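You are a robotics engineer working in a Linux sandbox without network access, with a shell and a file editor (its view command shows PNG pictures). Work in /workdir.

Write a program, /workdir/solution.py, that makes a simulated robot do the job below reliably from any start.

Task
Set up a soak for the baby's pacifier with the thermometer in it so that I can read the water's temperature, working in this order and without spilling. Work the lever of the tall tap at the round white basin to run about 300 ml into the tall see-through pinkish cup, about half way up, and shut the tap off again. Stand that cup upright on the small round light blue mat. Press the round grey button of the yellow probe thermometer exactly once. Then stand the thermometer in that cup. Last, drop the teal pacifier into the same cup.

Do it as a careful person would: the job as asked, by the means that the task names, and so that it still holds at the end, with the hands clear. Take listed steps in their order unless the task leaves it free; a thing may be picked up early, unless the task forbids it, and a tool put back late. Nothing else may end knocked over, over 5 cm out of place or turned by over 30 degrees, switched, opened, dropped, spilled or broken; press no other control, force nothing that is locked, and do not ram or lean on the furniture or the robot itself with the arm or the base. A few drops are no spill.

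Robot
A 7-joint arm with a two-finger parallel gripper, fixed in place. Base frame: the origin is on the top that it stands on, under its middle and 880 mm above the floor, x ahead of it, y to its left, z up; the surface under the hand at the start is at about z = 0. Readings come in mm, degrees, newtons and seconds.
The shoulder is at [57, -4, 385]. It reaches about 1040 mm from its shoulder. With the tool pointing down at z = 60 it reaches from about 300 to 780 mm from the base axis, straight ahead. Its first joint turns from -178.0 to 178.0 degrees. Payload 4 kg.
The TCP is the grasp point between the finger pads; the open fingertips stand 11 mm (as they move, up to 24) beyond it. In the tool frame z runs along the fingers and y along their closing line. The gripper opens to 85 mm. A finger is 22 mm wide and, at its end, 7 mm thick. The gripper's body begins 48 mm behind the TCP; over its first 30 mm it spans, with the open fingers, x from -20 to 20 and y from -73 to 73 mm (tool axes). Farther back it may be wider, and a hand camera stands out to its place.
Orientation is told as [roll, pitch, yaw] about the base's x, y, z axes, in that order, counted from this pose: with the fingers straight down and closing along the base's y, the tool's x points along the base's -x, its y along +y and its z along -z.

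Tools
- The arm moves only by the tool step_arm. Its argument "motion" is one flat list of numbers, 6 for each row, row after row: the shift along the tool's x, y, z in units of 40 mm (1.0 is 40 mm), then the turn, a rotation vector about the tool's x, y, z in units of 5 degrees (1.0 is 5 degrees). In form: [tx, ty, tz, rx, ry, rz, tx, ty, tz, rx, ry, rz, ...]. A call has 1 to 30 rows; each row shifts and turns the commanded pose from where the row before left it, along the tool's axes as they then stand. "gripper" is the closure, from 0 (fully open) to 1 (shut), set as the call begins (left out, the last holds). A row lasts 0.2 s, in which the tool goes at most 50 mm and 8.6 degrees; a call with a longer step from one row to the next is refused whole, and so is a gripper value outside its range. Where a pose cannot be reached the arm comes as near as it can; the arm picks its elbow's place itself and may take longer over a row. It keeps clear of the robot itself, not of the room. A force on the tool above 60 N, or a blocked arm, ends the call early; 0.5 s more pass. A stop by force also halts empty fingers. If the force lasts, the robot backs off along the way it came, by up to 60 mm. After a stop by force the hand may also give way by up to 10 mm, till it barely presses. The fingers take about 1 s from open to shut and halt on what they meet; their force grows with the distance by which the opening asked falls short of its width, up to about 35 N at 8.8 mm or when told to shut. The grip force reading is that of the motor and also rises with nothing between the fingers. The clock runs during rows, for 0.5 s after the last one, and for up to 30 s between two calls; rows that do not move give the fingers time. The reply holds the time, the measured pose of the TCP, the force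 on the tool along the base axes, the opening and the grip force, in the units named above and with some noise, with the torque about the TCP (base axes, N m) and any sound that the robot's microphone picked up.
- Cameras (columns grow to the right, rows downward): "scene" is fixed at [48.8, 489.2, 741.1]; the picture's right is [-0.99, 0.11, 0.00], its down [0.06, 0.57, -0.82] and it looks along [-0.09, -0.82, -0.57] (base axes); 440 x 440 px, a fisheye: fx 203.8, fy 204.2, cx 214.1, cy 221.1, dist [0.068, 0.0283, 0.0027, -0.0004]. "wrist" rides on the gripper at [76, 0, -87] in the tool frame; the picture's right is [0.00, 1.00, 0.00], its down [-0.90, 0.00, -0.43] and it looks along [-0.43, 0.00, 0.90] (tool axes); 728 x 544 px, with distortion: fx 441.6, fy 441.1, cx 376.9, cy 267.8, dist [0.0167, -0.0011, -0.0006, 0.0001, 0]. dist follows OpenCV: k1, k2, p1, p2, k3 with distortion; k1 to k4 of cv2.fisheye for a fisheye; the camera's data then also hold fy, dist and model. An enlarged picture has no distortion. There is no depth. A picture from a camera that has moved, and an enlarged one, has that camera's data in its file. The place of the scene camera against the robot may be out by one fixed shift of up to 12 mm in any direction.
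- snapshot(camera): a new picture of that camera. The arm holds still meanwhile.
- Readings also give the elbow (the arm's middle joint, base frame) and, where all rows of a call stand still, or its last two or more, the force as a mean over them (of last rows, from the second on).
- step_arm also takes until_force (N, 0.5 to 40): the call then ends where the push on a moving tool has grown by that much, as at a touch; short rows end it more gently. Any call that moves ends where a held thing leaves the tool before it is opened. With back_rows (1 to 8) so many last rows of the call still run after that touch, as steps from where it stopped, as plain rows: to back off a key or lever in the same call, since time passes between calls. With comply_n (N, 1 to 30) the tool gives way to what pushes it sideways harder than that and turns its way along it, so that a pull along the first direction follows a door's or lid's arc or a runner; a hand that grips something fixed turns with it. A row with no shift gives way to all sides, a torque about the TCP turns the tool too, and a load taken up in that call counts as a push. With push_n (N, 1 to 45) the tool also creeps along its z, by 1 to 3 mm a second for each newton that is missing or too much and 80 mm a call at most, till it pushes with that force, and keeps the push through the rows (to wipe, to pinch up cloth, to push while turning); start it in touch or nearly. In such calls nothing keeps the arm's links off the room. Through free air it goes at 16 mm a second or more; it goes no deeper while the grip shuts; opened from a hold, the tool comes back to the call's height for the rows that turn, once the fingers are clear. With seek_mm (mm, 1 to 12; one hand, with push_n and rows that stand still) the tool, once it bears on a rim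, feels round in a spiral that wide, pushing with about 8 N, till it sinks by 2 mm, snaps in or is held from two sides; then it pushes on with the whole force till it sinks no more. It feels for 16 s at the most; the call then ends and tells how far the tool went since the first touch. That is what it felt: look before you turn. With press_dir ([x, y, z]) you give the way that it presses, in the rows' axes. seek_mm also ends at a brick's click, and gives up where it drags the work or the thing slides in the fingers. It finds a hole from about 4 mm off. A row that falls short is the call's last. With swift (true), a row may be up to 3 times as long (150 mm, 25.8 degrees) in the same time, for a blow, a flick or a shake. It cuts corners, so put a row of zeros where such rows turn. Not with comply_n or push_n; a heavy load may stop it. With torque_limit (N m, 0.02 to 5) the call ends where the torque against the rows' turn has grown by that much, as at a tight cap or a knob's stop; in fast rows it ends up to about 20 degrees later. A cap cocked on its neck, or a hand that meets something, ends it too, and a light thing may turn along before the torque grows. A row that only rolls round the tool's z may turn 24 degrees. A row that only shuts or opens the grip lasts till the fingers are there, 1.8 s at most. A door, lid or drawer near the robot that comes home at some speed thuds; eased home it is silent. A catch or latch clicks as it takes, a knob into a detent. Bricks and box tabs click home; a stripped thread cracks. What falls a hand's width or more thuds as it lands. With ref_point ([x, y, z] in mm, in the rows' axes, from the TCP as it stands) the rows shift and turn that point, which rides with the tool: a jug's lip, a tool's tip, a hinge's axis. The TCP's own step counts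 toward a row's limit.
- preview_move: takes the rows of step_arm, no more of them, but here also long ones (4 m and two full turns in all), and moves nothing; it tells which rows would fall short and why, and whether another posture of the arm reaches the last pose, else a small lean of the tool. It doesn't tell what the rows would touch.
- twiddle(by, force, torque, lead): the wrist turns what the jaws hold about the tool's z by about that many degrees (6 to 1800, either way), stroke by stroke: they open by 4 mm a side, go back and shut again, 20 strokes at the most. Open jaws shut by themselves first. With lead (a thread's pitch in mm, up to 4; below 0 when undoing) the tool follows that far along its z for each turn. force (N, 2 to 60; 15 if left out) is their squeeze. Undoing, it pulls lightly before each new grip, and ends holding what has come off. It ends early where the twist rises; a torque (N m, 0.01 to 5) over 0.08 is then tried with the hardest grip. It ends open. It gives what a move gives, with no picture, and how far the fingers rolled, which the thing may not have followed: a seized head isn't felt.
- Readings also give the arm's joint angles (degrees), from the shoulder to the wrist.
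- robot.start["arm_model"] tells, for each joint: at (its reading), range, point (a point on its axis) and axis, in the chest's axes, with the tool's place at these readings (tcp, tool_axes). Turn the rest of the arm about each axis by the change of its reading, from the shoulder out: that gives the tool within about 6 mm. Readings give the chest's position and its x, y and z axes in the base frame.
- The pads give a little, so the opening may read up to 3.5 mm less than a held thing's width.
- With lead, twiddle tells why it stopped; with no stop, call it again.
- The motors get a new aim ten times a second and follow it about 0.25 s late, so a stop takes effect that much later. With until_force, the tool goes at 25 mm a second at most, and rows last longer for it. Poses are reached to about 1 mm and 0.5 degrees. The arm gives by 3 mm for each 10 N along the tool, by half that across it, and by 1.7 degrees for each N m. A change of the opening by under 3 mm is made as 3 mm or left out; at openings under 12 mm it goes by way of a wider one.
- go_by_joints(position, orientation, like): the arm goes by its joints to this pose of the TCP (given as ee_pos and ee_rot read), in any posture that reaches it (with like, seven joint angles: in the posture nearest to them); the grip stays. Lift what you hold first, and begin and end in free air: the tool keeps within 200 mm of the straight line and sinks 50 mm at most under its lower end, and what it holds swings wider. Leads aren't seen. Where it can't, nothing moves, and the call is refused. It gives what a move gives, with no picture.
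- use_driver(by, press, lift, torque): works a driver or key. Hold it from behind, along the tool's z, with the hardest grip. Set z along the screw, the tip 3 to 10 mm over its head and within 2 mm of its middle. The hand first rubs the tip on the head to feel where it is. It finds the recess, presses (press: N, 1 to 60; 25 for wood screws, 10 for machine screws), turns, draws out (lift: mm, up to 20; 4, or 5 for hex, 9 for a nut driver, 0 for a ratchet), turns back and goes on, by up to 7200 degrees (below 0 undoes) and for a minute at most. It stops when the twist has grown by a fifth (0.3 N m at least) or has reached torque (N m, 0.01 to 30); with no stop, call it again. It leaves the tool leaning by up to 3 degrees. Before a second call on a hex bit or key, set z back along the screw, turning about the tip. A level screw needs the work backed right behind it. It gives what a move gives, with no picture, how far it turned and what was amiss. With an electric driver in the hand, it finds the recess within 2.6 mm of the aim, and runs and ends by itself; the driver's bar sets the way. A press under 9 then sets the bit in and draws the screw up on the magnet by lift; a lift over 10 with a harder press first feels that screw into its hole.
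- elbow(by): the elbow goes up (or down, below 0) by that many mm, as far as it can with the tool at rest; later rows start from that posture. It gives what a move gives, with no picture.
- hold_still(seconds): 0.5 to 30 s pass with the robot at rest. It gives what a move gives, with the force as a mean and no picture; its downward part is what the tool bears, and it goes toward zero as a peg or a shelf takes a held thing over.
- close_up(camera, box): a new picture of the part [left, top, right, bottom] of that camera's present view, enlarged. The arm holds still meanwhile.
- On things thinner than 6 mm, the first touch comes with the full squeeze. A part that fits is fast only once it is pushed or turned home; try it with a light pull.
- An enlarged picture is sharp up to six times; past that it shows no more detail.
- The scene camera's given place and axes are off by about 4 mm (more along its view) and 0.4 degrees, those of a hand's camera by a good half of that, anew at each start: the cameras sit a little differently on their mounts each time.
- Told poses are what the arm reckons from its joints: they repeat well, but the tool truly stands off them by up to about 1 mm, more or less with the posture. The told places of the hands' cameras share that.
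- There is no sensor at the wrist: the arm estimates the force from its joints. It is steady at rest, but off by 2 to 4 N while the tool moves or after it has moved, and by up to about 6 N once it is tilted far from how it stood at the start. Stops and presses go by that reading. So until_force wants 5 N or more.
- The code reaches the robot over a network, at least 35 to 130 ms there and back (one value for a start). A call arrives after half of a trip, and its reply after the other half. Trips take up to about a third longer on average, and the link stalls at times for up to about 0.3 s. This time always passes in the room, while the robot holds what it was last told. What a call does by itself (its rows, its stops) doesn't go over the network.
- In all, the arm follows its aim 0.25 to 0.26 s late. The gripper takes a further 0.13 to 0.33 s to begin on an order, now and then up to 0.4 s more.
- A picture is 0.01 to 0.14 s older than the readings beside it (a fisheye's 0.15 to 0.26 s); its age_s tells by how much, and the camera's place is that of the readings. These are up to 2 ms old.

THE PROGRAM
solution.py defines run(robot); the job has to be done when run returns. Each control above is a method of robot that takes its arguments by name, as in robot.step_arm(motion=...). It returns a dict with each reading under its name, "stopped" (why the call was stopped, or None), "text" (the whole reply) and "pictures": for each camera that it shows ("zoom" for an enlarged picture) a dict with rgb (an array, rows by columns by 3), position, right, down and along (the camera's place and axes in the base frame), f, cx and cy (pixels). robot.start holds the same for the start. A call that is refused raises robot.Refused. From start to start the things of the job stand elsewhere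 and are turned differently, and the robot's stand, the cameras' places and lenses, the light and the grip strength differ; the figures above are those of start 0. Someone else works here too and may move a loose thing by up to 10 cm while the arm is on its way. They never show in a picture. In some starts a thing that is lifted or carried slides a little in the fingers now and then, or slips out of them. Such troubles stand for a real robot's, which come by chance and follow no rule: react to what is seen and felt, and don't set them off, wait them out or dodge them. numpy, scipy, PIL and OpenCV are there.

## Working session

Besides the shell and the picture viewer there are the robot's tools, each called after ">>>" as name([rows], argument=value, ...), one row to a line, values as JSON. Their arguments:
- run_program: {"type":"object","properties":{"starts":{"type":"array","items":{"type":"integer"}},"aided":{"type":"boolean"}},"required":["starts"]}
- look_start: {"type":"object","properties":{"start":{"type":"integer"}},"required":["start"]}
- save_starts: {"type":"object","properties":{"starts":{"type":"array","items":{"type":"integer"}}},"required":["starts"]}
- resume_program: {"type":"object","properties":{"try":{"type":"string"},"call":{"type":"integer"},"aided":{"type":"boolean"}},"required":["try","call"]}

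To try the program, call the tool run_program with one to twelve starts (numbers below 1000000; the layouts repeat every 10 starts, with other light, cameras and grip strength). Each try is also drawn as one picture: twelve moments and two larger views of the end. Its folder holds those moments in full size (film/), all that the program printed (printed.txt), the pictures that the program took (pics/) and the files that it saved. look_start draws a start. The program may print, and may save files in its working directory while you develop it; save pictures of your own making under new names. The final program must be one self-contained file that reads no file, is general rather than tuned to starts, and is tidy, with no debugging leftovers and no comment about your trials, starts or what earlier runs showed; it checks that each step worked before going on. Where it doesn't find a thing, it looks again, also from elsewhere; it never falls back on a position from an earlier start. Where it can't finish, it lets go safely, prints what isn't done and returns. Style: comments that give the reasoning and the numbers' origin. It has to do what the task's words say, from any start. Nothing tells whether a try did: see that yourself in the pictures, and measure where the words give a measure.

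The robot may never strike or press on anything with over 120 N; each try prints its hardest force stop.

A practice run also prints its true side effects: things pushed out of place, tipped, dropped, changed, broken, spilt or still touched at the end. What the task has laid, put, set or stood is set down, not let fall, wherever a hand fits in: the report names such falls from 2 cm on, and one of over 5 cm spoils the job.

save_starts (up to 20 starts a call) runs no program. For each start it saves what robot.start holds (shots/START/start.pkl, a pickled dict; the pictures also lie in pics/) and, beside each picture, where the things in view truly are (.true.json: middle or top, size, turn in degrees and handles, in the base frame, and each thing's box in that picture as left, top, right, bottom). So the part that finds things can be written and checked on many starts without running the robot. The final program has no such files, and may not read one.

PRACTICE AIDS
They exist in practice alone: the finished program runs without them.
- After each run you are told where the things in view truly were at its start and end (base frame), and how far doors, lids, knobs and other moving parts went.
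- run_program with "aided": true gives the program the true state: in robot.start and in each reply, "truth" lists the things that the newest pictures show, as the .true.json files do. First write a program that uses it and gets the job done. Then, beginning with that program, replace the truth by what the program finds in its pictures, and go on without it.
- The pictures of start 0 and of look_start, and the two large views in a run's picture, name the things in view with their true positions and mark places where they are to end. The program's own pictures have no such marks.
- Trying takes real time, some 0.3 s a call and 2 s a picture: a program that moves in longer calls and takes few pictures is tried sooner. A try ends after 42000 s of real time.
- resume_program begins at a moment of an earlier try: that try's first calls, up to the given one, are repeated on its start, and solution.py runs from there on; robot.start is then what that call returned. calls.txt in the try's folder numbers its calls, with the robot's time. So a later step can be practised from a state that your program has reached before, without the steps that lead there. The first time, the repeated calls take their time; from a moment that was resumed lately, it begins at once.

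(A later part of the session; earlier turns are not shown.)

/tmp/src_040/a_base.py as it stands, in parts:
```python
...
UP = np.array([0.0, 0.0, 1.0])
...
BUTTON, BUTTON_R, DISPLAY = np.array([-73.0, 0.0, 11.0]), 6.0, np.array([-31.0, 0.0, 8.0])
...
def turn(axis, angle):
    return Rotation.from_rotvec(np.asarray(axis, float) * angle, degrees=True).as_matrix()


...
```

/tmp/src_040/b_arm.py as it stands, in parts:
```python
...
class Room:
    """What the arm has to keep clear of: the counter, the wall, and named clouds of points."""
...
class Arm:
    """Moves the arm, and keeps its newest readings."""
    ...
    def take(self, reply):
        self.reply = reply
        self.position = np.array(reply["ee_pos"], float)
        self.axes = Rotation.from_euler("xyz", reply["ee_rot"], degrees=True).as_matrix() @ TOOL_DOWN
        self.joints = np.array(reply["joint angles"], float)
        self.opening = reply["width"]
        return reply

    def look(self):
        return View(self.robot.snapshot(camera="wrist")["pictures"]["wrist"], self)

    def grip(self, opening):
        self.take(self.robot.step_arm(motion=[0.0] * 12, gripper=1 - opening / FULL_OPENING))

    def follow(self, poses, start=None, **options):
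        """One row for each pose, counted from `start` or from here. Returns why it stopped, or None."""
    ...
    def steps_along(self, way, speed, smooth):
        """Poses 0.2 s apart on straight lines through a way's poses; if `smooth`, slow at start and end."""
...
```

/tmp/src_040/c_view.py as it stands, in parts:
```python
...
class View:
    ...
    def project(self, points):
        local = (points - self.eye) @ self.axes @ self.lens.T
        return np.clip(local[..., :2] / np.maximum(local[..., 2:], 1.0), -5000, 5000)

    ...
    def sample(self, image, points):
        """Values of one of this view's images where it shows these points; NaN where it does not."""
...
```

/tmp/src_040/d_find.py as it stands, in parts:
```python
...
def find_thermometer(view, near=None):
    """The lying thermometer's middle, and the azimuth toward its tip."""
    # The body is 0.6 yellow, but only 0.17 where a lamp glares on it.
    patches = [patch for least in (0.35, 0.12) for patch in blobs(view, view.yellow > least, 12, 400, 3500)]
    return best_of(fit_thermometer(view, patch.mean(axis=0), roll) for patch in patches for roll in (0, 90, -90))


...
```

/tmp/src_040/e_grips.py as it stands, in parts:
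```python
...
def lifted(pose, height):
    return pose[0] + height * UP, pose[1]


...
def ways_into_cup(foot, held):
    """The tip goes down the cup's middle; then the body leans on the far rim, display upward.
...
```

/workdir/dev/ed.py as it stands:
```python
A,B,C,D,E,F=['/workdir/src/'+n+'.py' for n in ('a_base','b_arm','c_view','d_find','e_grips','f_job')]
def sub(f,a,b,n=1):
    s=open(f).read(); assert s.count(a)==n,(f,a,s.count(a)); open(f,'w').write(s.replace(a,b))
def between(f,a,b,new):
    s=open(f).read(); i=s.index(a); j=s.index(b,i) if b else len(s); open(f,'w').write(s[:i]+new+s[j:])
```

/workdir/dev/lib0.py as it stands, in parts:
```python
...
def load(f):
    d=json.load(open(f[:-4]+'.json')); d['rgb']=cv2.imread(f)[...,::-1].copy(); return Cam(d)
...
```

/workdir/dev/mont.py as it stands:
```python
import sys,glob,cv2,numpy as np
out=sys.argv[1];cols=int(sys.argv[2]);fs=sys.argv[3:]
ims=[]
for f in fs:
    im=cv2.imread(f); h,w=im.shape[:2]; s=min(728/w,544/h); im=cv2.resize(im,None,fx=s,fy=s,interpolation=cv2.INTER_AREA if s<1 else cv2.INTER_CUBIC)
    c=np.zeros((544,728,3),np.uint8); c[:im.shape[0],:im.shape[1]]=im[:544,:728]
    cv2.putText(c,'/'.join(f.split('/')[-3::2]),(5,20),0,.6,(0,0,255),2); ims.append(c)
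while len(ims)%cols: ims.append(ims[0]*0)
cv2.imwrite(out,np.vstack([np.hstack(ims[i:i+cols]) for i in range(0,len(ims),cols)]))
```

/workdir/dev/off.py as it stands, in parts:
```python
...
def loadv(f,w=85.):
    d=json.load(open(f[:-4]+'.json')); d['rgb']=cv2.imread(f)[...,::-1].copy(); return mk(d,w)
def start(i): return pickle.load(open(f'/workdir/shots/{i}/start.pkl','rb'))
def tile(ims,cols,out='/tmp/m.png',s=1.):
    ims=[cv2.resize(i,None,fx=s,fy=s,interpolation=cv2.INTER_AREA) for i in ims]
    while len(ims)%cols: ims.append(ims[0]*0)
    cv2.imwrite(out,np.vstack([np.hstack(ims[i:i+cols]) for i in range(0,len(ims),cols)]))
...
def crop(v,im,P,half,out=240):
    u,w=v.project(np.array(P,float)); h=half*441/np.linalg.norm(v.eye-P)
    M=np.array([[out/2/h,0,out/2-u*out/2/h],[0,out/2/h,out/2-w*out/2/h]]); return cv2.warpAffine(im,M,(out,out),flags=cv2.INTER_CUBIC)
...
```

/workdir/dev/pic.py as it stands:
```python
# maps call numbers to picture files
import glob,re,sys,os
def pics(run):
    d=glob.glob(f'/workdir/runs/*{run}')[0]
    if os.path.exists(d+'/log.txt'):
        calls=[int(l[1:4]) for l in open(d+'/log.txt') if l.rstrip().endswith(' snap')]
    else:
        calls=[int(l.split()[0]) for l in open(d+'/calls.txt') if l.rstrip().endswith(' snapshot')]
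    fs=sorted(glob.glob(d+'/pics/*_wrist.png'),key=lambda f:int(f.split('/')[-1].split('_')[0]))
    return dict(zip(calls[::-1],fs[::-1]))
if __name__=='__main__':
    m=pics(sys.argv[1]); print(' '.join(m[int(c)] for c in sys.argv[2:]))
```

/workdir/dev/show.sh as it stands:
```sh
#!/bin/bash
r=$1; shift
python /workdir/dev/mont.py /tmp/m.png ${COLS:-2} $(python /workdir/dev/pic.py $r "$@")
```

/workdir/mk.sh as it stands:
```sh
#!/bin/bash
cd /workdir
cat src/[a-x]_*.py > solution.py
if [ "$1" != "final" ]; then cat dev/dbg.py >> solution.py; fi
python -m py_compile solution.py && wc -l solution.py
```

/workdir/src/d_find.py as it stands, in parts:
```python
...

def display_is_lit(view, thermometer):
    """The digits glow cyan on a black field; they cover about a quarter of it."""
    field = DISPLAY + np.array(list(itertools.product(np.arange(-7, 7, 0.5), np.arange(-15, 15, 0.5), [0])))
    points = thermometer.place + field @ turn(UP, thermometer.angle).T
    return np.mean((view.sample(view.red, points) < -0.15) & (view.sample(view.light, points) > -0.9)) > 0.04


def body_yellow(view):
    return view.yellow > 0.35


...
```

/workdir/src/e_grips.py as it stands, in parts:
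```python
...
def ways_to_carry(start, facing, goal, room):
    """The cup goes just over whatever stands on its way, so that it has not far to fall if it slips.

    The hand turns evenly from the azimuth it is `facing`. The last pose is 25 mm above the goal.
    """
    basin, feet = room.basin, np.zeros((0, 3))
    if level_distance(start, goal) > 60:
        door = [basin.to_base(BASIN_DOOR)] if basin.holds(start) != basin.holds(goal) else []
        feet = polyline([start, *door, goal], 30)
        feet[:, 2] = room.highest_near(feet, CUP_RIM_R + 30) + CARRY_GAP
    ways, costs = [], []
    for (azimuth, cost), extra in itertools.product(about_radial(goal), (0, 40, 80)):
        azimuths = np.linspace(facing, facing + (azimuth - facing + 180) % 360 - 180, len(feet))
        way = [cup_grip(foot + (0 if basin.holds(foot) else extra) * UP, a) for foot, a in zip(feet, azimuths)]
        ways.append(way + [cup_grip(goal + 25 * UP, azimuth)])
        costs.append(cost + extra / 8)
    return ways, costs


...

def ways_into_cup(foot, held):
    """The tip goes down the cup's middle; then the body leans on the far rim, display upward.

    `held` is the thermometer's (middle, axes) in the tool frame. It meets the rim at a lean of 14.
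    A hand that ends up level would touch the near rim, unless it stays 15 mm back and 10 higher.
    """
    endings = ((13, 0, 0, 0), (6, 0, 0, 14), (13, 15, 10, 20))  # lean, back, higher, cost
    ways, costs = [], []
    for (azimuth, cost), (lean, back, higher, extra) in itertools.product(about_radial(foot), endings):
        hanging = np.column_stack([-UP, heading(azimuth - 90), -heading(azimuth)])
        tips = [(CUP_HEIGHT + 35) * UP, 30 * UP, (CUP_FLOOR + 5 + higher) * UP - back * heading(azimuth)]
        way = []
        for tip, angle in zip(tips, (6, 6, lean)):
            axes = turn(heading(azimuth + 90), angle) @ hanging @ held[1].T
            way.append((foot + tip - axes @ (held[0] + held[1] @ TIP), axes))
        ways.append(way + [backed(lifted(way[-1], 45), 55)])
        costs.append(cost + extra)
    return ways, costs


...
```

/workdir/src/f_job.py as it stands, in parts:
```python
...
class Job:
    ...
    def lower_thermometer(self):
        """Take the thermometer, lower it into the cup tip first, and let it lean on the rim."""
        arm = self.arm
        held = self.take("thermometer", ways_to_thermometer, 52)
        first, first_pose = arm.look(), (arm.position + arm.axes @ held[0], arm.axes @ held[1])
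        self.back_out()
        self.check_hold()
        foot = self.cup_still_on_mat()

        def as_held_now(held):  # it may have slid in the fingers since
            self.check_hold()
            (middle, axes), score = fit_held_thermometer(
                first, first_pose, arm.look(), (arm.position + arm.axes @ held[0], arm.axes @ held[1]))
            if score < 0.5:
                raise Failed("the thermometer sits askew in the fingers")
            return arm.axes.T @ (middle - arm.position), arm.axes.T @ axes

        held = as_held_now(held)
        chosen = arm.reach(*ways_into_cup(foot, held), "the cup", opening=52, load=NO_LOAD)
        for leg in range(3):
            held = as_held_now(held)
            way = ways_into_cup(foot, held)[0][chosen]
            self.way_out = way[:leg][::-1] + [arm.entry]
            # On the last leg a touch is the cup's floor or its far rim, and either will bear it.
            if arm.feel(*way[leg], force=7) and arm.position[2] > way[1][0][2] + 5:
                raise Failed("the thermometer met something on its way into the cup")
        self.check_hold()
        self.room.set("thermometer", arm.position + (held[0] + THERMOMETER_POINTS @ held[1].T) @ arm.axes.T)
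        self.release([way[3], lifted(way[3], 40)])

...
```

View /tmp/m.png

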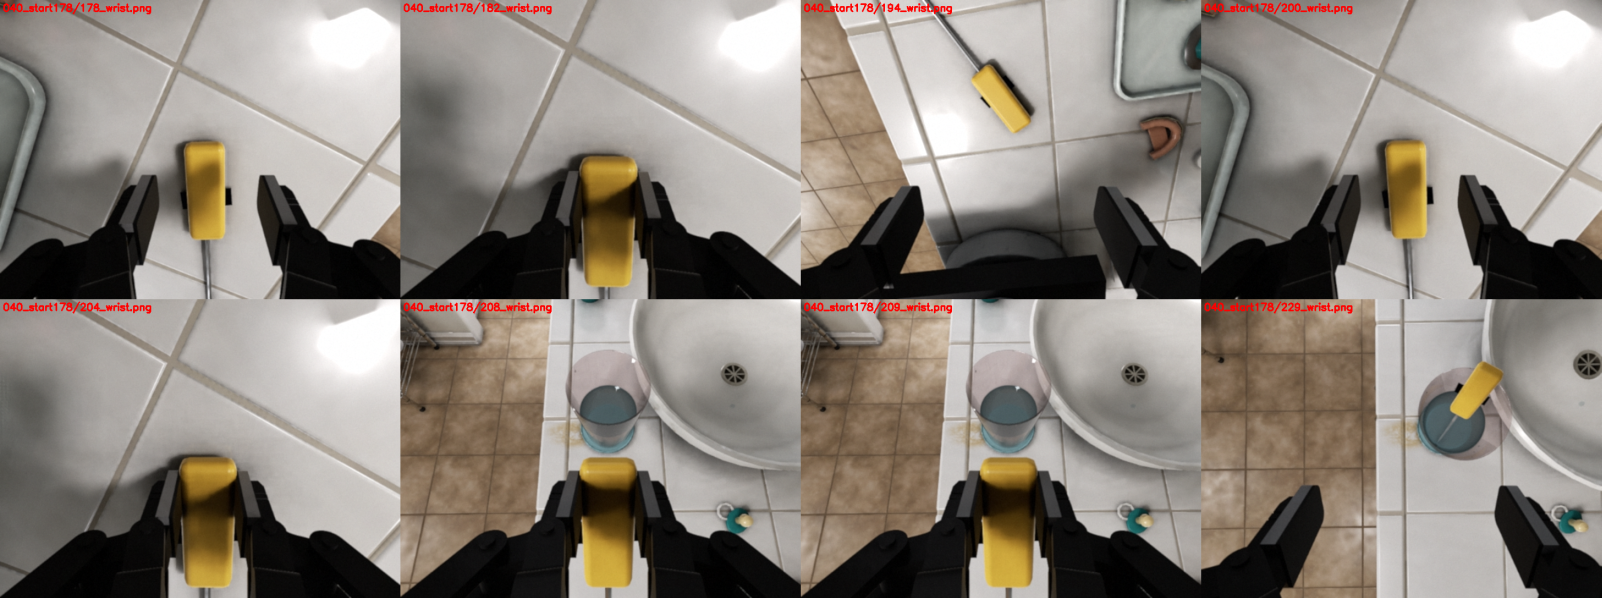

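```bash
cd /workdir; cat dev/res.py; sed -n 70,100p dev/dbg.py; python - <<'EOF'
exec(open('/workdir/dev/ed.py').read())
between(D,'def display_is_lit','def body_yellow','''def on_display(view, image, thermometer):
    """An image's values where the lying thermometer has its display, if that faces up."""
    field = DISPLAY + np.array(list(itertools.product(np.arange(-7, 7, 0.5), np.arange(-15, 15, 0.5), [0])))
    return view.sample(image, thermometer.place + field @ turn(UP, thermometer.angle).T)


def display_is_lit(view, thermometer):
    """The digits glow cyan on a black field; they cover about a quarter of it."""
    red, light = (on_display(view, image, thermometer) for image in (view.red, view.light))
    return np.mean((red < -0.15) & (light > -0.9)) > 0.04


def lies_face_down(view, thermometer):
    """Its back is yellow all over."""
    return np.mean(on_display(view, view.yellow, thermometer) > 0.12) > 0.6


''')
between(E,'def ways_into_cup','    ways, costs = [], []\n    for (azimuth, cost), (lean','''def ways_into_cup(foot, held, face_down):
    """The tip goes down the cup's middle; then the body leans on the rim so that the display faces up.

    That is the far rim, or the near one if it was taken `face_down`. It meets the rim at a lean of 14.
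    A hand that ends up level would touch the near rim, unless it stays 15 mm back and 10 higher.
    `held` is the thermometer's (middle, axes) in the tool frame.
    """
    endings = [(13, 0, 0, 0), (6, 0, 0, 14), (13, 15, 10, 20)]  # lean, back, higher, cost
    if face_down:
        endings += [(-13, 0, 0, -100), (-7, -12, 0, -86)]
''')
sub(F,'''        held = self.take("thermometer", ways_to_thermometer, 52)
''','''        held = self.take("thermometer", ways_to_thermometer, 52)
        face_down = lies_face_down(self.view, self.seen["thermometer"])
''')
sub(F,'ways_into_cup(foot, held)','ways_into_cup(foot, held, face_down)',2)
sub(F,"the cup's floor or its far rim","the cup's floor or its rim")
EOF
cat > dev/fd.py <<'EOF'
exec(open('/workdir/dev/off.py').read())
# share of yellow on the display's place, in all pictures that show the lying thermometer closely
for d in sorted(glob.glob('/workdir/runs/040_start17*')):
    run=d.split('/')[-1]; P=pics(run); out=[]
    for c in sorted(P):
        j=json.load(open(P[c][:-4]+'.json'))
        if not (120<j['position'][2]<190 and j['along'][2]<-.7 and 100<c<200): continue
        v=loadv(P[c],52.); s=find_thermometer(v)
        if s.score>.5: out.append('%d:%.2f(%.2f)'%(c,np.mean(on_display(v,v.yellow,s)>.12),s.score))
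    print(run,*out)
EOF
python dev/fd.py
```

```text
# ===== dev only: go on from a resumed moment after the button press =====
import pickle as _pk
Job.fill_cup = lambda self: None
Job.press_button = lambda self: None
_st = Job.stand_thermometer
Job.stand_thermometer = lambda self, again: _st(self, True)
Job.stand_cup = lambda self, again: None
_run2 = run
def run(robot):
    if "arm_model" not in robot.start: print("no arm model", list(robot.start))
    _run2(robot)
    except Failed as e:
        _log("< reach FAILED", e); raise
    _log("< reach", purpose, "way", n, "of", len(ways), "cost", round(float(costs[n]), 1), "gap", np.round(self.gaps(self.joints[None], **check)), f"cpu {_time.process_time()-t:.1f}")
    return n
Arm.reach = _reach2
_run = run
def run(robot):
    try:
        _run(_Proxy(robot))
    except Exception:
        _log(_tb.format_exc()); raise
    finally:
        _log("real", round(_time.time() - _T0))
040_start170 112:0.16(0.89) 119:0.17(0.88) 125:0.21(0.98)
040_start171 115:0.10(0.67) 122:0.11(0.66) 128:0.22(0.99)
040_start172 115:0.20(0.94) 122:0.20(0.95) 128:0.22(0.96)
040_start173 112:0.26(0.85) 119:0.25(0.86) 125:0.27(0.81)
040_start174 134:0.18(0.67) 141:0.21(0.68) 148:0.31(0.94)
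040_start175 112:0.23(0.96) 119:0.24(0.96) 125:0.28(0.95)
040_start176 119:0.14(0.64) 126:0.19(0.67) 132:0.24(0.95)
040_start177 112:0.19(0.61) 119:0.22(0.62) 125:0.31(0.86)
040_start178 115:0.20(0.87) 122:0.20(0.87) 128:0.25(0.92) 132:0.21(0.79) 148:0.94(0.74) 152:0.88(0.65) 168:0.93(0.75) 172:0.88(0.62)
040_start179 112:0.19(0.66) 119:0.21(0.64) 125:0.28(0.89)
```

```bash
cd /workdir; ./mk.sh; cat dev/res.py >> solution.py
```

```text
1962 solution.py
```

>>> resume_program(try="040_start178", call=162)

```text
start 178: the program ran to its end; ended at 303 s after 0 calls; force stops 0; side effects: none; picture: runs/042_start178/film.png
truly, at the start (base frame, mm): measuring cup middle [531.0, 66.0, 68.0], turned -88.0 degrees; drip mat middle [705.0, -4.0, 2.0], turned 99.0 degrees; probe thermometer middle [361.0, -66.0, 7.0], turned -25.0 degrees; pacifier middle [557.0, -193.0, 17.0], turned 139.0 degrees
truly, at the end (base frame, mm): measuring cup middle [703.0, -5.0, 72.0], turned -82.0 degrees; drip mat middle [705.0, -4.0, 2.0], turned 99.0 degrees; probe thermometer middle [355.0, -20.0, 7.0], turned 29.0 degrees; pacifier middle [557.0, -193.0, 17.0], turned 139.0 degrees; jewelry dish middle [380.0, -225.0, 7.0], turned 180.0 degrees; dental retainer middle [243.0, -228.0, 5.0], turned -160.0 degrees; silver brooch middle [340.0, -250.0, 11.0], turned 180.0 degrees; gold bangle middle [420.0, -225.0, 9.0], turned 180.0 degrees; retainer tablet middle [200.0, -285.0, 5.0], turned -90.0 degrees; ultrasonic cleaner start button middle [240.0, -332.0, 53.0], slid to -0.0 (shut 0.0, open 3.0); battery middle [440.0, -310.0, 25.0], turned 180.0 degrees; electric toothbrush middle [110.0, -315.0, 83.0], turned 180.0 degrees; ultrasonic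 cleaner lid middle [300.0, -414.0, 106.0], turned to -0.0 degrees (shut 0.0, open 105.0); tweezers leg middle [11.0, -177.0, 4.0], turned to -0.0 degrees (shut 0.0, open 6.0); nail care drawer middle [220.0, -78.0, -177.0], slid to 0.0 (shut 0.0, open 380.0); ultrasonic cleaner middle [300.0, -400.0, 50.0], turned 180.0 degrees
truly, parts that move: battery cover turns from 0 (shut) to 120 (open) degrees: -0 at the start, -0 to -0 on the way, -0 at the end; ultrasonic cleaner lid turns from 0 (shut) to 105 (open) degrees: -0 at the start, -0 to -0 on the way, -0 at the end; ultrasonic cleaner start button slides from 0 (shut) to 3 (open) mm: -0 at the start, -0 to -0 on the way, -0 at the end; counter tap turns from 0 (shut) to 45 (open) degrees: 0 at the start, 0 to 12.9 on the way, 0 at the end; nail care drawer slides from 0 (shut) to 380 (open) mm: 0 at the start, 0 to 0 on the way, 0 at the end; tweezers leg turns from 0 (shut) to 6 (open) degrees: -0 at the start, -0 to -0 on the way, -0 at the end
Trying to look over the counter: 'wrist'.
Trying to look over the counter: 'wrist'.
Trying to look over the counter: 'wrist'.
Trying to look over the counter: 'wrist'.
Trying to look over the counter: 'wrist'.
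Trying to look over the counter: 'wrist'.
Not done: look over the counter; run 300 ml into the cup; stand the cup on the mat; press the thermometer's button; stand the thermometer in the cup; drop the pacifier into the cup.
```

>>> resume_program(try="040_start178", call=163)

```text
start 178: the program ran to its end; ended at 493 s after 119 calls; force stops 0; side effects: none; picture: runs/043_start178/film.png
truly, at the start (base frame, mm): measuring cup middle [531.0, 66.0, 68.0], turned -88.0 degrees; drip mat middle [705.0, -4.0, 2.0], turned 99.0 degrees; probe thermometer middle [361.0, -66.0, 7.0], turned -25.0 degrees; pacifier middle [557.0, -193.0, 17.0], turned 139.0 degrees
truly, at the end (base frame, mm): measuring cup middle [703.0, -5.0, 72.0], turned -82.0 degrees; drip mat middle [705.0, -4.0, 2.0], turned 99.0 degrees; probe thermometer start button middle [673.0, 11.0, 153.0], slid to -0.0 (shut 0.0, open 2.0); probe thermometer middle [696.0, -1.0, 84.0], turned -27.0 degrees; pacifier middle [727.0, -6.0, 68.0], turned 136.0 degrees; gold bangle middle [420.0, -225.0, 9.0], turned 180.0 degrees; battery cover middle [515.0, -418.0, 162.0], turned to -0.0 degrees (shut 0.0, open 120.0); rechargeable battery middle [480.0, -330.0, 25.0], turned 180.0 degrees; automatic soap dispenser middle [515.0, -369.0, 85.0], turned 180.0 degrees; battery middle [440.0, -310.0, 25.0], turned 180.0 degrees; jewelry dish middle [380.0, -225.0, 7.0], turned 180.0 degrees; silver brooch middle [340.0, -250.0, 11.0], turned 180.0 degrees
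truly, parts that move: ultrasonic cleaner start button slides from 0 (shut) to 3 (open) mm: -0 at the start, -0 to -0 on the way, -0 at the end; ultrasonic cleaner lid turns from 0 (shut) to 105 (open) degrees: -0 at the start, -0 to -0 on the way, -0 at the end; nail care drawer slides from 0 (shut) to 380 (open) mm: 0 at the start, 0 to 0 on the way, 0 at the end; tweezers leg turns from 0 (shut) to 6 (open) degrees: -0 at the start, -0 to -0 on the way, -0 at the end; battery cover turns from 0 (shut) to 120 (open) degrees: -0 at the start, -0 to -0 on the way, -0 at the end; counter tap turns from 0 (shut) to 45 (open) degrees: 0 at the start, 0 to 0 on the way, 0 at the end; electric toothbrush start button slides from 0 (shut) to 2 (open) mm: -0 at the start, -0 to -0 on the way, -0 at the end; probe thermometer start button slides from 0 (shut) to 2 (open) mm: -0 at the start, -0 to -0 on the way, -0 at the end
All done.
```

View /workdir/runs/043_start178/film.png

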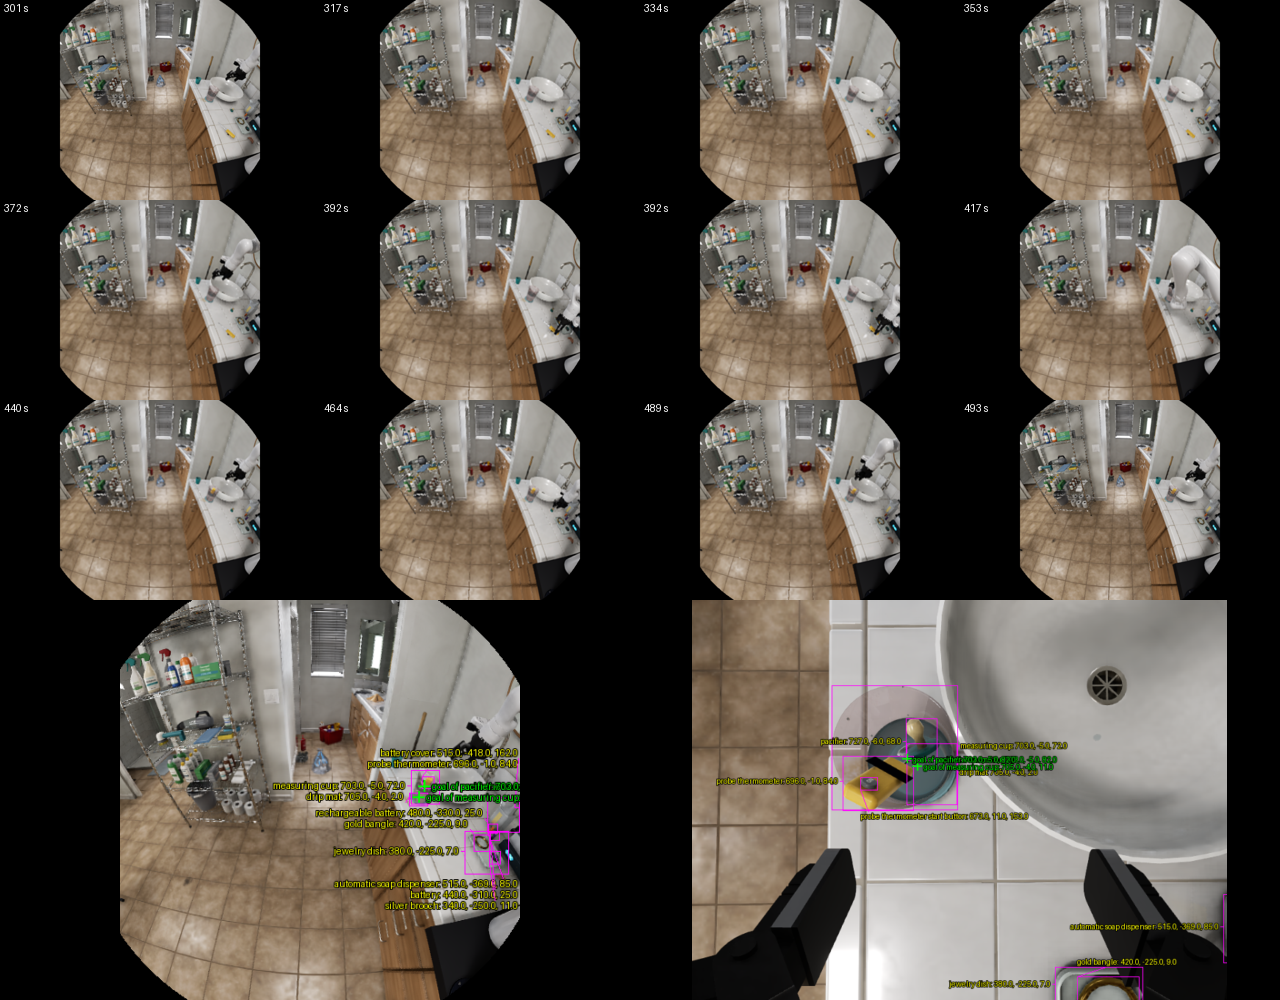

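```bash
cd /workdir; awk '/> lower_thermometer/,/> drop_pacifier/' runs/043_start178/log.txt | cut -c1-190
```

```text
[ 46  375.8] > lower_thermometer ()
[ 46  375.8] > take (thermometer, function, 52)
[ 46  375.8] > come_over (thermometer, function, 52)
[ 46  375.8] > locate (thermometer)
[ 47  377.2]    go_b   p [370.2 -22.3 193.1] w 85.0 F [ 0.4  0.1 -0.6] q [ -5  23  -1 126   1  33   0] 
[ 47  377.2] < reach look at [354. -21.  14.] way 12 of 90 cost 16.7 gap [60.] cpu 0.1
[ 48  377.2]    snap
[ 48  377.2] < find_thermometer S([354.  -21.2   7. ], 0.73, 386.6) 
[ 48  377.2] < locate S([354.  -21.2   7. ], 0.73, 386.6) 
[ 49  379.3]    step 2 {'gripper': 0.388235294117647} p [370.4 -22.2 193.2] w 51.8 F [ 0.4  0.1 -0.6]  
[ 50  384.6]    go_b   p [294.2 -51.6  77.5] w 51.8 F [-1.4  0.6 -0.5] q [  7  43  20 140 -56  10 -89] 
[ 50  384.6] < reach the thermometer way 5 of 8 cost 26.4 gap [60.] cpu 0.1
[ 51  384.6]    snap
[ 51  384.6] < find_thermometer S([358.3 -17.    7. ], 0.69, 388.7) 
[ 52  385.8]    step 1  p [298.9 -48.3  77.7] w 51.8 F [-1.2  0.  -0.7]  
[ 52  385.8] < come_over (([299.4 -49.2  77.5], arr(3, 3)), ([299.4 -49.2  27.5], arr(3, 3))) 
[ 53  388.7]    step 11 {'until_force': 8} p [299.7 -50.2  27.5] w 51.8 F [-0.9 -0.1 -1.4]  
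[ 54  390.5]    step 2 {'gripper': 1.0} p [299.6 -50.   27.8] w 28.1 F [-0.7  0.  -1.2]  
[ 54  390.5] < take ([-69.6   1.   11.1], arr(3, 3)) 
[ 55  390.5]    snap
[ 56  392.0]    step 3  p [299.  -49.2  77.8] w 28.1 F [-1.1 -0.6 -2.1]  
[ 57  392.8]    step 1  p [294.7 -51.8  77.3] w 28.1 F [-0.8 -0.6 -1.8]  
[ 57  392.8] > cup_still_on_mat ()
[ 57  392.8] > locate (cup)
[ 58  399.8]    go_b   p [560.7  -6.2 273.7] w 28.1 F [ 0.4 -1.8 -0.4] q [ -1  20   0 132   0 -14   0] 
[ 58  399.8] < reach look at [710.  -7.  62.] way 0 of 90 cost 0.0 gap [60.] cpu 0.2
[ 59  399.8]    snap
[ 59  399.8] < find_cup S([709.5  -7.3   0. ], 0.67, 0.0) 
[ 59  399.8] < locate S([709.5  -7.3   4. ], 0.67, 0.0) 
[ 59  399.8] > off_mat ()
[ 59  399.8] < off_mat 5.45 
[ 59  399.8] < cup_still_on_mat [709.5  -7.3   4. ] 
[ 60  399.8]    snap
[ 60  399.8] < fit_held_thermometer (([516.1  -6.8 215. ], arr(3, 3)), 0.79) 
[ 61  403.3]    go_b   p [702.6  22.7 382.8] w 28.1 F [ 0.4 -1.2 -2.3] q [ 33  34  23 122 -34 -47 -18] 
[ 61  403.3]   REFUSED go_by_joints it found no way there; nothing moved
[ 62  404.9]    go_b   p [708.2   2.5 343.3] w 28.1 F [ 0.8 -1.1 -2.2] q [ 38  49  28 120 -43 -60 -17] 
[ 62  404.9]   REFUSED go_by_joints it found no way there; nothing moved
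[ 63  406.2]    go_b   p [704.7  -2.1 332.8] w 28.1 F [-1.1 -0.4 -2.6] q [ 41  56  30 119 -48 -66 -16] 
[ 64  407.4]    go_b   p [697.7  -0.3 328.7] w 28.1 F [ 0.7 -0.4 -3.4] q [ 44  64  33 118 -52 -72 -16] 
[ 64  407.4] < reach the cup way 24 of 55 cost -82.9 gap [60.] cpu 0.3
[ 65  407.4]    snap
[ 65  407.4] < fit_held_thermometer (([719.5 -11.8 258.5], arr(3, 3)), 0.76) 
[ 66  409.7]    step 5 {'until_force': 7} p [699.8  -1.6 330.1] w 28.1 F [ 0.4 -1.9 -3.7]  
[ 67  409.7]    snap
[ 67  409.7] < fit_held_thermometer (([713.6  -9.1 267.3], arr(3, 3)), 0.84) 
[ 68  416.9]    step 30 {'until_force': 7} p [711.9  -7.6 182.5] w 28.1 F [ 0.1 -0.5 -3.5]  
[ 69  416.9]    snap
[ 69  416.9] < fit_held_thermometer (([715.7 -10.1 121.8], arr(3, 3)), 0.74) 
[ 70  421.0]    step 13 {'until_force': 7} p [699.3  -1.1 160.3] w 28.1 F [ 0.6 -1.4 -1. ]  stopped in row 13: the force on the tool changed by as much as was asked; the commanded pose now l
[ 70  421.0] > release ((([648.2  22.9 195.1], arr(3, 3)), ([648.2  22.9 235.1], arr(3, 3))))
[ 71  422.4]    step 2 {'gripper': 0.388235294117647} p [699.9  -1.4 159.8] w 51.8 F [-0.8 -0.8 -0.3]  
[ 72  423.9]    step 4  p [648.2  23.  194.8] w 51.5 F [-0.1 -1.  -3.6]  
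[ 73  425.1]    step 3  p [648.3  22.9 234.9] w 51.5 F [-0.6 -1.7 -3.5]  
[ 73  425.1] > thermometer_in_cup ()
[ 73  425.1] > coloured_in_cup ((function), (80, 185))
[ 74  427.8]    go_b   p [718.3 -16.3 254.8] w 51.5 F [-0.3  0.4 -2.9] q [ 30  50  20 113 -48 -45 -10] 
[ 75  432.1]    go_b   p [630.8  53.5 287.6] w 51.5 F [ 1.2 -0.5 -1.1] q [ 10  26   5 103   4  23 -10] 
[ 76  433.7]    step 2 {'gripper': 0.0} p [630.8  53.6 287.3] w 85.3 F [ 1.2 -0.3 -1.2]  
[ 76  433.7] < reach look at [709.  -7. 104.] way 0 of 90 cost 0.0 gap [60.] cpu 0.2
[ 77  433.7]    snap
[ 78  435.5]    step 5  p [629.4 -66.5 286.9] w 85.3 F [ 0.6  0.1 -1.2]  
[ 79  435.5]    snap
[ 79  435.5] < coloured_in_cup arr(364, 3)[673.5  16.7 132. ] 
[ 79  435.5] < thermometer_in_cup arr(364, 3)[673.5  16.7 132. ] 
[ 79  435.5] > drop_pacifier (False)
```

```bash
cd /workdir; python - <<'EOF'
exec(open('/workdir/dev/off.py').read())
P=pics('043_start178'); ims=[]
for c in sorted(P):
    if c<77: continue
    v=loadv(P[c]); p=np.array([685,5,125.])
    u=v.project(p)
    if (u>30).all() and (u<np.array(v.size)-30).all():
        im=crop(v,cv2.imread(P[c]),p,70,300); cv2.putText(im,str(c),(5,20),0,.7,(0,0,255),2); ims.append(im)
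tile(ims[:15],5)
EOF
```

```text
(no output)
```

View /tmp/m.png

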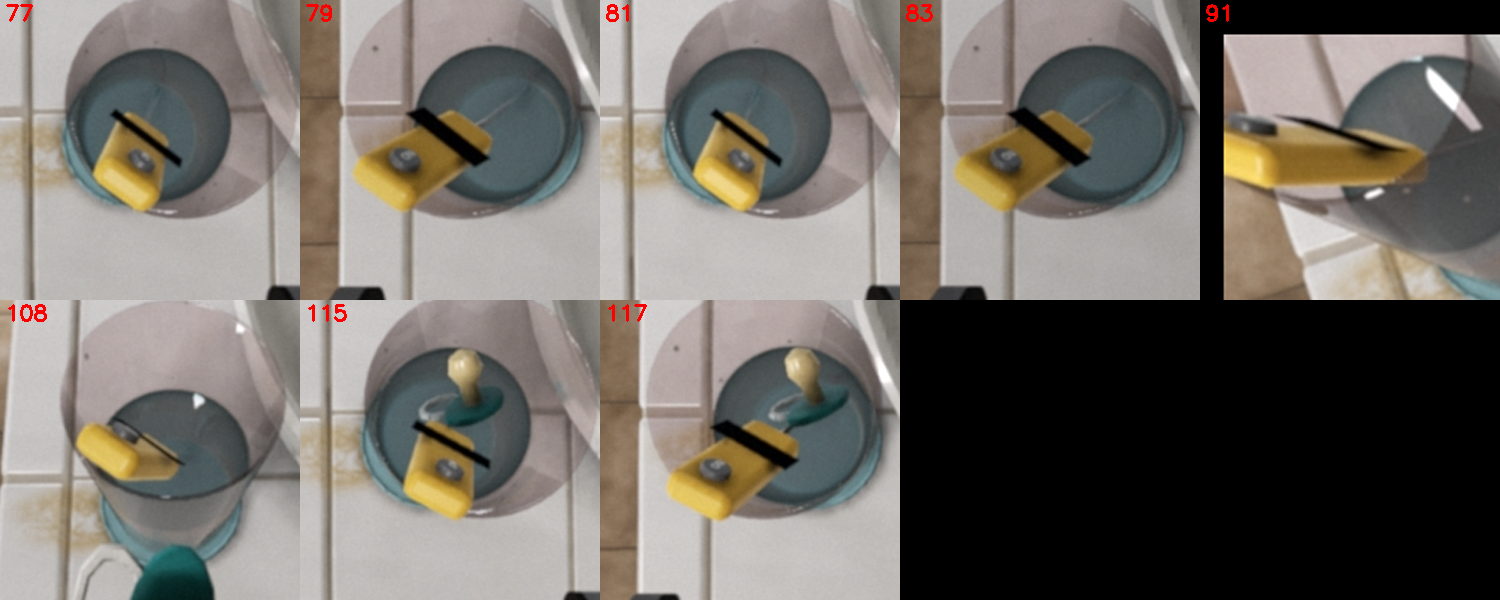

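```bash
cd /workdir; grep -n heard runs/043_start178/log.txt | cut -c1-200; sed -n 112,135p runs/040_start178/calls.txt | tr '\n' ';'; cat > solution.py <<'EOF'
def run(robot):
    print(robot.start["text"][:1200])
EOF
COLS=4 dev/show.sh 040_start178 122 128 132 137 139 141 143 145; python - <<'EOF'
import cv2
im=cv2.imread('/tmp/m.png'); cv2.imwrite('/tmp/m.png',cv2.resize(im,None,fx=.55,fy=.55,interpolation=cv2.INTER_AREA))
EOF
```

```text
112 217.7 s snapshot;113 219.8 s step_arm;114 221.8 s go_by_joints;115 221.9 s snapshot;116 223.0 s step_arm;117 225.0 s step_arm;118 226.4 s step_arm;119 231.3 s step_arm;120 232.2 s step_arm;121 234.2 s step_arm;122 234.4 s snapshot;123 236.7 s go_by_joints;124 238.5 s step_arm;125 238.7 s snapshot;126 240.7 s step_arm;127 246.8 s go_by_joints;128 246.9 s snapshot;129 248.1 s step_arm;130 250.9 s step_arm;131 252.7 s step_arm;132 252.8 s snapshot;133 254.4 s step_arm;134 255.4 s step_arm;135 261.8 s go_by_joints;
```

View /tmp/m.png

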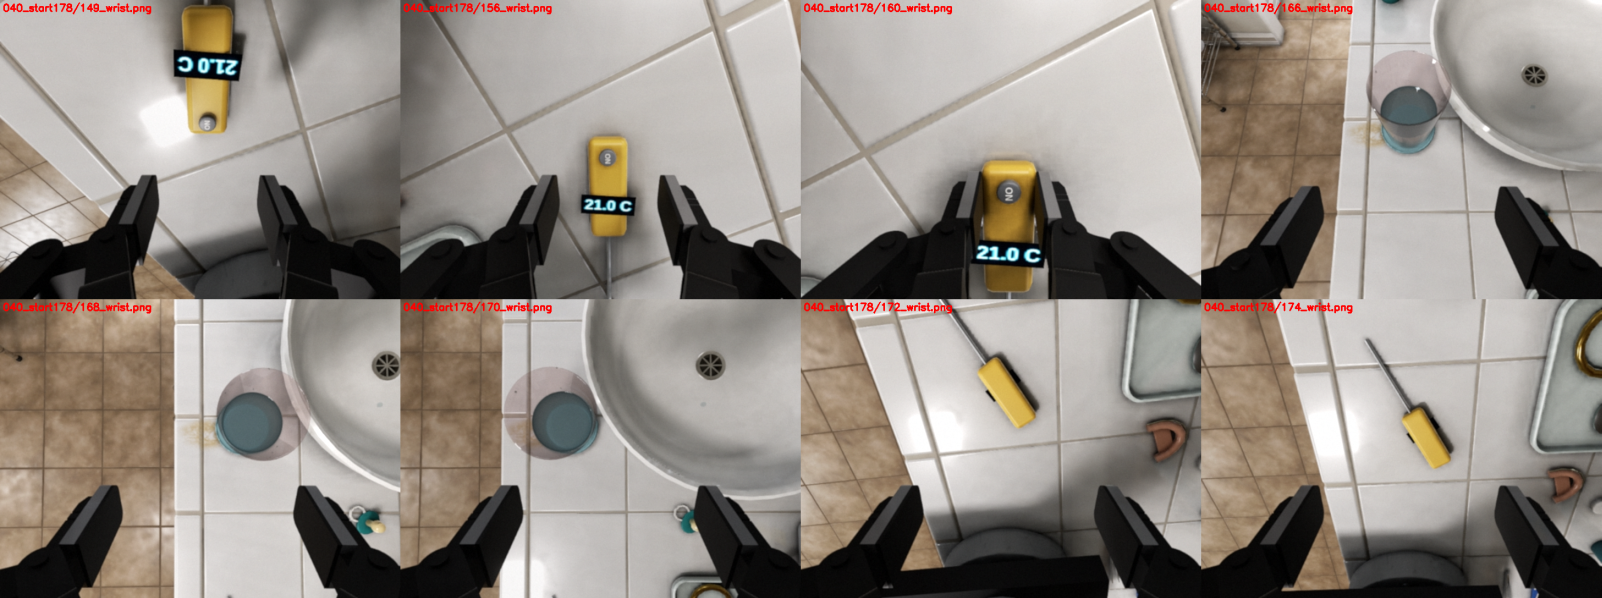

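>>> resume_program(try="040_start178", call=133)

```text
start 178: the program ran to its end; ended at 254 s after 0 calls; force stops 0; side effects: none; picture: runs/044_start178/film.png
truly, at the start (base frame, mm): measuring cup middle [531.0, 66.0, 68.0], turned -88.0 degrees; drip mat middle [705.0, -4.0, 2.0], turned 99.0 degrees; probe thermometer middle [361.0, -66.0, 7.0], turned -25.0 degrees; pacifier middle [557.0, -193.0, 17.0], turned 139.0 degrees
truly, at the end (base frame, mm): measuring cup middle [703.0, -5.0, 72.0], turned -82.0 degrees; drip mat middle [705.0, -4.0, 2.0], turned 99.0 degrees; probe thermometer middle [360.0, -17.0, 7.0], turned 28.0 degrees; pacifier middle [557.0, -193.0, 17.0], turned 139.0 degrees; dental retainer middle [243.0, -228.0, 5.0], turned -160.0 degrees; jewelry dish middle [380.0, -225.0, 7.0], turned 180.0 degrees; silver brooch middle [340.0, -250.0, 11.0], turned 180.0 degrees; nail care drawer middle [220.0, -78.0, -177.0], slid to 0.0 (shut 0.0, open 380.0); retainer tablet middle [200.0, -285.0, 5.0], turned -90.0 degrees; ultrasonic cleaner start button middle [240.0, -332.0, 53.0], slid to -0.0 (shut 0.0, open 3.0); ultrasonic cleaner middle [300.0, -400.0, 50.0], turned 180.0 degrees; ultrasonic cleaner lid middle [300.0, -414.0, 106.0], turned to -0.0 degrees (shut 0.0, open 105.0); toothbrush charger middle [125.0, -400.0, 23.0], turned 180.0 degrees; automatic soap dispenser middle [515.0, -369.0, 85.0], turned 180.0 degrees
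truly, parts that move: battery cover turns from 0 (shut) to 120 (open) degrees: -0 at the start, -0 to -0 on the way, -0 at the end; ultrasonic cleaner lid turns from 0 (shut) to 105 (open) degrees: -0 at the start, -0 to -0 on the way, -0 at the end; ultrasonic cleaner start button slides from 0 (shut) to 3 (open) mm: -0 at the start, -0 to -0 on the way, -0 at the end; counter tap turns from 0 (shut) to 45 (open) degrees: 0 at the start, 0 to 12.9 on the way, 0 at the end; nail care drawer slides from 0 (shut) to 380 (open) mm: 0 at the start, 0 to 0 on the way, 0 at the end
time_s: 254.4
ee_pos: [301.7, -36.5, 77.3]
ee_rot: [-0.1, 8.0, -26.3]
ft_force: [0.4, -0.5, -0.3]
ft_torque: [0.01, 0.01, 0.12]
width: 0.0
grasp_force: 17.8
joint angles: [-28.2, 45.0, -22.9, 136.5, 58.3, 16.5, 106.0]
elbow: [318.3, -144.9, 683.8]
joints allow a turn about the tool's z of: [360.0, -90.0]
chest position: [-0.2, 0.0, 384.8]
chest axes: [[1.0, 0.0, 0.0], [0.0, 1.0, 0.0], [0.0, 0.0, 1.0]]
heard: click
stopped in row 3: the held thing left the tool; the commanded pose is now the measured one
```

```bash
cd /workdir; cat src/[a-x]_*.py > solution.py; cat >> solution.py <<'EOF'


def run(robot):
    arm = Arm(robot, Room())
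    arm.grip(20)
    print(arm.reply["width"], arm.reply["grasp_force"], repr(arm.reply.get("heard")))
    arm.look()
    print(arm.follow(arm.steps_along([lifted((arm.position, arm.axes), 50)], 150, True)))
    print(arm.reply["width"], arm.reply["grasp_force"], repr(arm.reply.get("heard")))
    arm.look()
EOF
```

```text
(no output)
```

>>> resume_program(try="040_start178", call=130)

```text
start 178: the program ran to its end; ended at 255 s after 4 calls; force stops 0; side effects: none; picture: runs/045_start178/film.png
truly, at the start (base frame, mm): measuring cup middle [531.0, 66.0, 68.0], turned -88.0 degrees; drip mat middle [705.0, -4.0, 2.0], turned 99.0 degrees; probe thermometer middle [361.0, -66.0, 7.0], turned -25.0 degrees; pacifier middle [557.0, -193.0, 17.0], turned 139.0 degrees
truly, at the end (base frame, mm): measuring cup middle [703.0, -5.0, 72.0], turned -82.0 degrees; drip mat middle [705.0, -4.0, 2.0], turned 99.0 degrees; probe thermometer start button middle [288.0, -27.0, 14.0], slid to -0.0 (shut 0.0, open 2.0); probe thermometer middle [341.0, -78.0, 14.0], turned -52.0 degrees; pacifier middle [557.0, -193.0, 17.0], turned 139.0 degrees; dental retainer middle [243.0, -228.0, 5.0], turned -160.0 degrees; jewelry dish middle [380.0, -225.0, 7.0], turned 180.0 degrees; silver brooch middle [340.0, -250.0, 11.0], turned 180.0 degrees; nail care drawer middle [220.0, -78.0, -177.0], slid to 0.0 (shut 0.0, open 380.0); retainer tablet middle [200.0, -285.0, 5.0], turned -90.0 degrees; ultrasonic cleaner start button middle [240.0, -332.0, 53.0], slid to -0.0 (shut 0.0, open 3.0); ultrasonic cleaner middle [300.0, -400.0, 50.0], turned 180.0 degrees; ultrasonic cleaner lid middle [300.0, -414.0, 106.0], turned to -0.0 degrees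 (shut 0.0, open 105.0); toothbrush charger middle [125.0, -400.0, 23.0], turned 180.0 degrees; automatic soap dispenser middle [515.0, -369.0, 85.0], turned 180.0 degrees
truly, parts that move: battery cover turns from 0 (shut) to 120 (open) degrees: -0 at the start, -0 to -0 on the way, -0 at the end; ultrasonic cleaner lid turns from 0 (shut) to 105 (open) degrees: -0 at the start, -0 to -0 on the way, -0 at the end; ultrasonic cleaner start button slides from 0 (shut) to 3 (open) mm: -0 at the start, -0 to -0 on the way, -0 at the end; counter tap turns from 0 (shut) to 45 (open) degrees: 0 at the start, 0 to 12.9 on the way, 0 at the end; nail care drawer slides from 0 (shut) to 380 (open) mm: 0 at the start, 0 to 0 on the way, 0 at the end; probe thermometer start button slides from 0 (shut) to 2 (open) mm: -0 at the start, -0 to -0 on the way, -0 at the end
28.1 37.2 None
stopped in row 3: the held thing left the tool; the commanded pose is now the measured one
17.3 0.1 'click'
```

```bash
cd /workdir; sed -i 's/    arm.grip(20)$/    arm.grip(24)/' solution.py; tail -9 solution.py | head -4; grep -h -B1 "< take" runs/03[79]*/log.txt | grep "gripper': 1.0" | grep -o " w [0-9.]*" | sort -k2 -n | uniq -c | tr '\n' ';'; echo; for f in runs/03[79]*/log.txt; do awk '/> lower_thermometer/,/> release/' $f | grep -o " w 2[0-9.]*" ; done | sort -k2 -n | uniq -c | tr '\n' ';'
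```

```text
def run(robot):
    arm = Arm(robot, Room())
    arm.grip(24)
      1  w 9.9;      4  w 10.4;      2  w 10.8;      4  w 11.2;      6  w 11.5;      7  w 11.6;      3  w 11.9;      5  w 12.0;      5  w 12.1;      4  w 12.2;      2  w 12.3;      2  w 12.4;      6  w 12.5;      2  w 12.7;      5  w 12.8;      5  w 12.9;      1  w 13.2;      3  w 13.3;      7  w 27.9;     10  w 28.0;      4  w 28.1;      1  w 28.2;
     57  w 27.9;     75  w 28.0;     49  w 28.1;      8  w 28.2;
```

>>> resume_program(try="040_start178", call=130)

```text
start 178: the program ran to its end; ended at 255 s after 4 calls; force stops 0; side effects: thermometer is still touched; picture: runs/046_start178/film.png
truly, at the start (base frame, mm): measuring cup middle [531.0, 66.0, 68.0], turned -88.0 degrees; drip mat middle [705.0, -4.0, 2.0], turned 99.0 degrees; probe thermometer middle [361.0, -66.0, 7.0], turned -25.0 degrees; pacifier middle [557.0, -193.0, 17.0], turned 139.0 degrees
truly, at the end (base frame, mm): measuring cup middle [703.0, -5.0, 72.0], turned -82.0 degrees; drip mat middle [705.0, -4.0, 2.0], turned 99.0 degrees; probe thermometer start button middle [296.0, -34.0, 66.0], slid to -0.0 (shut 0.0, open 2.0); probe thermometer middle [361.0, -67.0, 57.0], turned -27.0 degrees; pacifier middle [557.0, -193.0, 17.0], turned 139.0 degrees; dental retainer middle [243.0, -228.0, 5.0], turned -160.0 degrees; jewelry dish middle [380.0, -225.0, 7.0], turned 180.0 degrees; silver brooch middle [340.0, -250.0, 11.0], turned 180.0 degrees; nail care drawer middle [220.0, -78.0, -177.0], slid to 0.0 (shut 0.0, open 380.0); retainer tablet middle [200.0, -285.0, 5.0], turned -90.0 degrees; ultrasonic cleaner start button middle [240.0, -332.0, 53.0], slid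 to -0.0 (shut 0.0, open 3.0); ultrasonic cleaner middle [300.0, -400.0, 50.0], turned 180.0 degrees; ultrasonic cleaner lid middle [300.0, -414.0, 106.0], turned to -0.0 degrees (shut 0.0, open 105.0); toothbrush charger middle [125.0, -400.0, 23.0], turned 180.0 degrees; automatic soap dispenser middle [515.0, -369.0, 85.0], turned 180.0 degrees
truly, parts that move: probe thermometer start button slides from 0 (shut) to 2 (open) mm: -0 at the start, -0 to -0 on the way, -0 at the end; nail care drawer slides from 0 (shut) to 380 (open) mm: 0 at the start, 0 to 0 on the way, 0 at the end; ultrasonic cleaner start button slides from 0 (shut) to 3 (open) mm: -0 at the start, -0 to -0 on the way, -0 at the end; ultrasonic cleaner lid turns from 0 (shut) to 105 (open) degrees: -0 at the start, -0 to -0 on the way, -0 at the end; brush drawer slides from 0 (shut) to 380 (open) mm: 0 at the start, 0 to 0 on the way, 0 at the end
28.1 17.8 None
None
28.1 17.1 None
```

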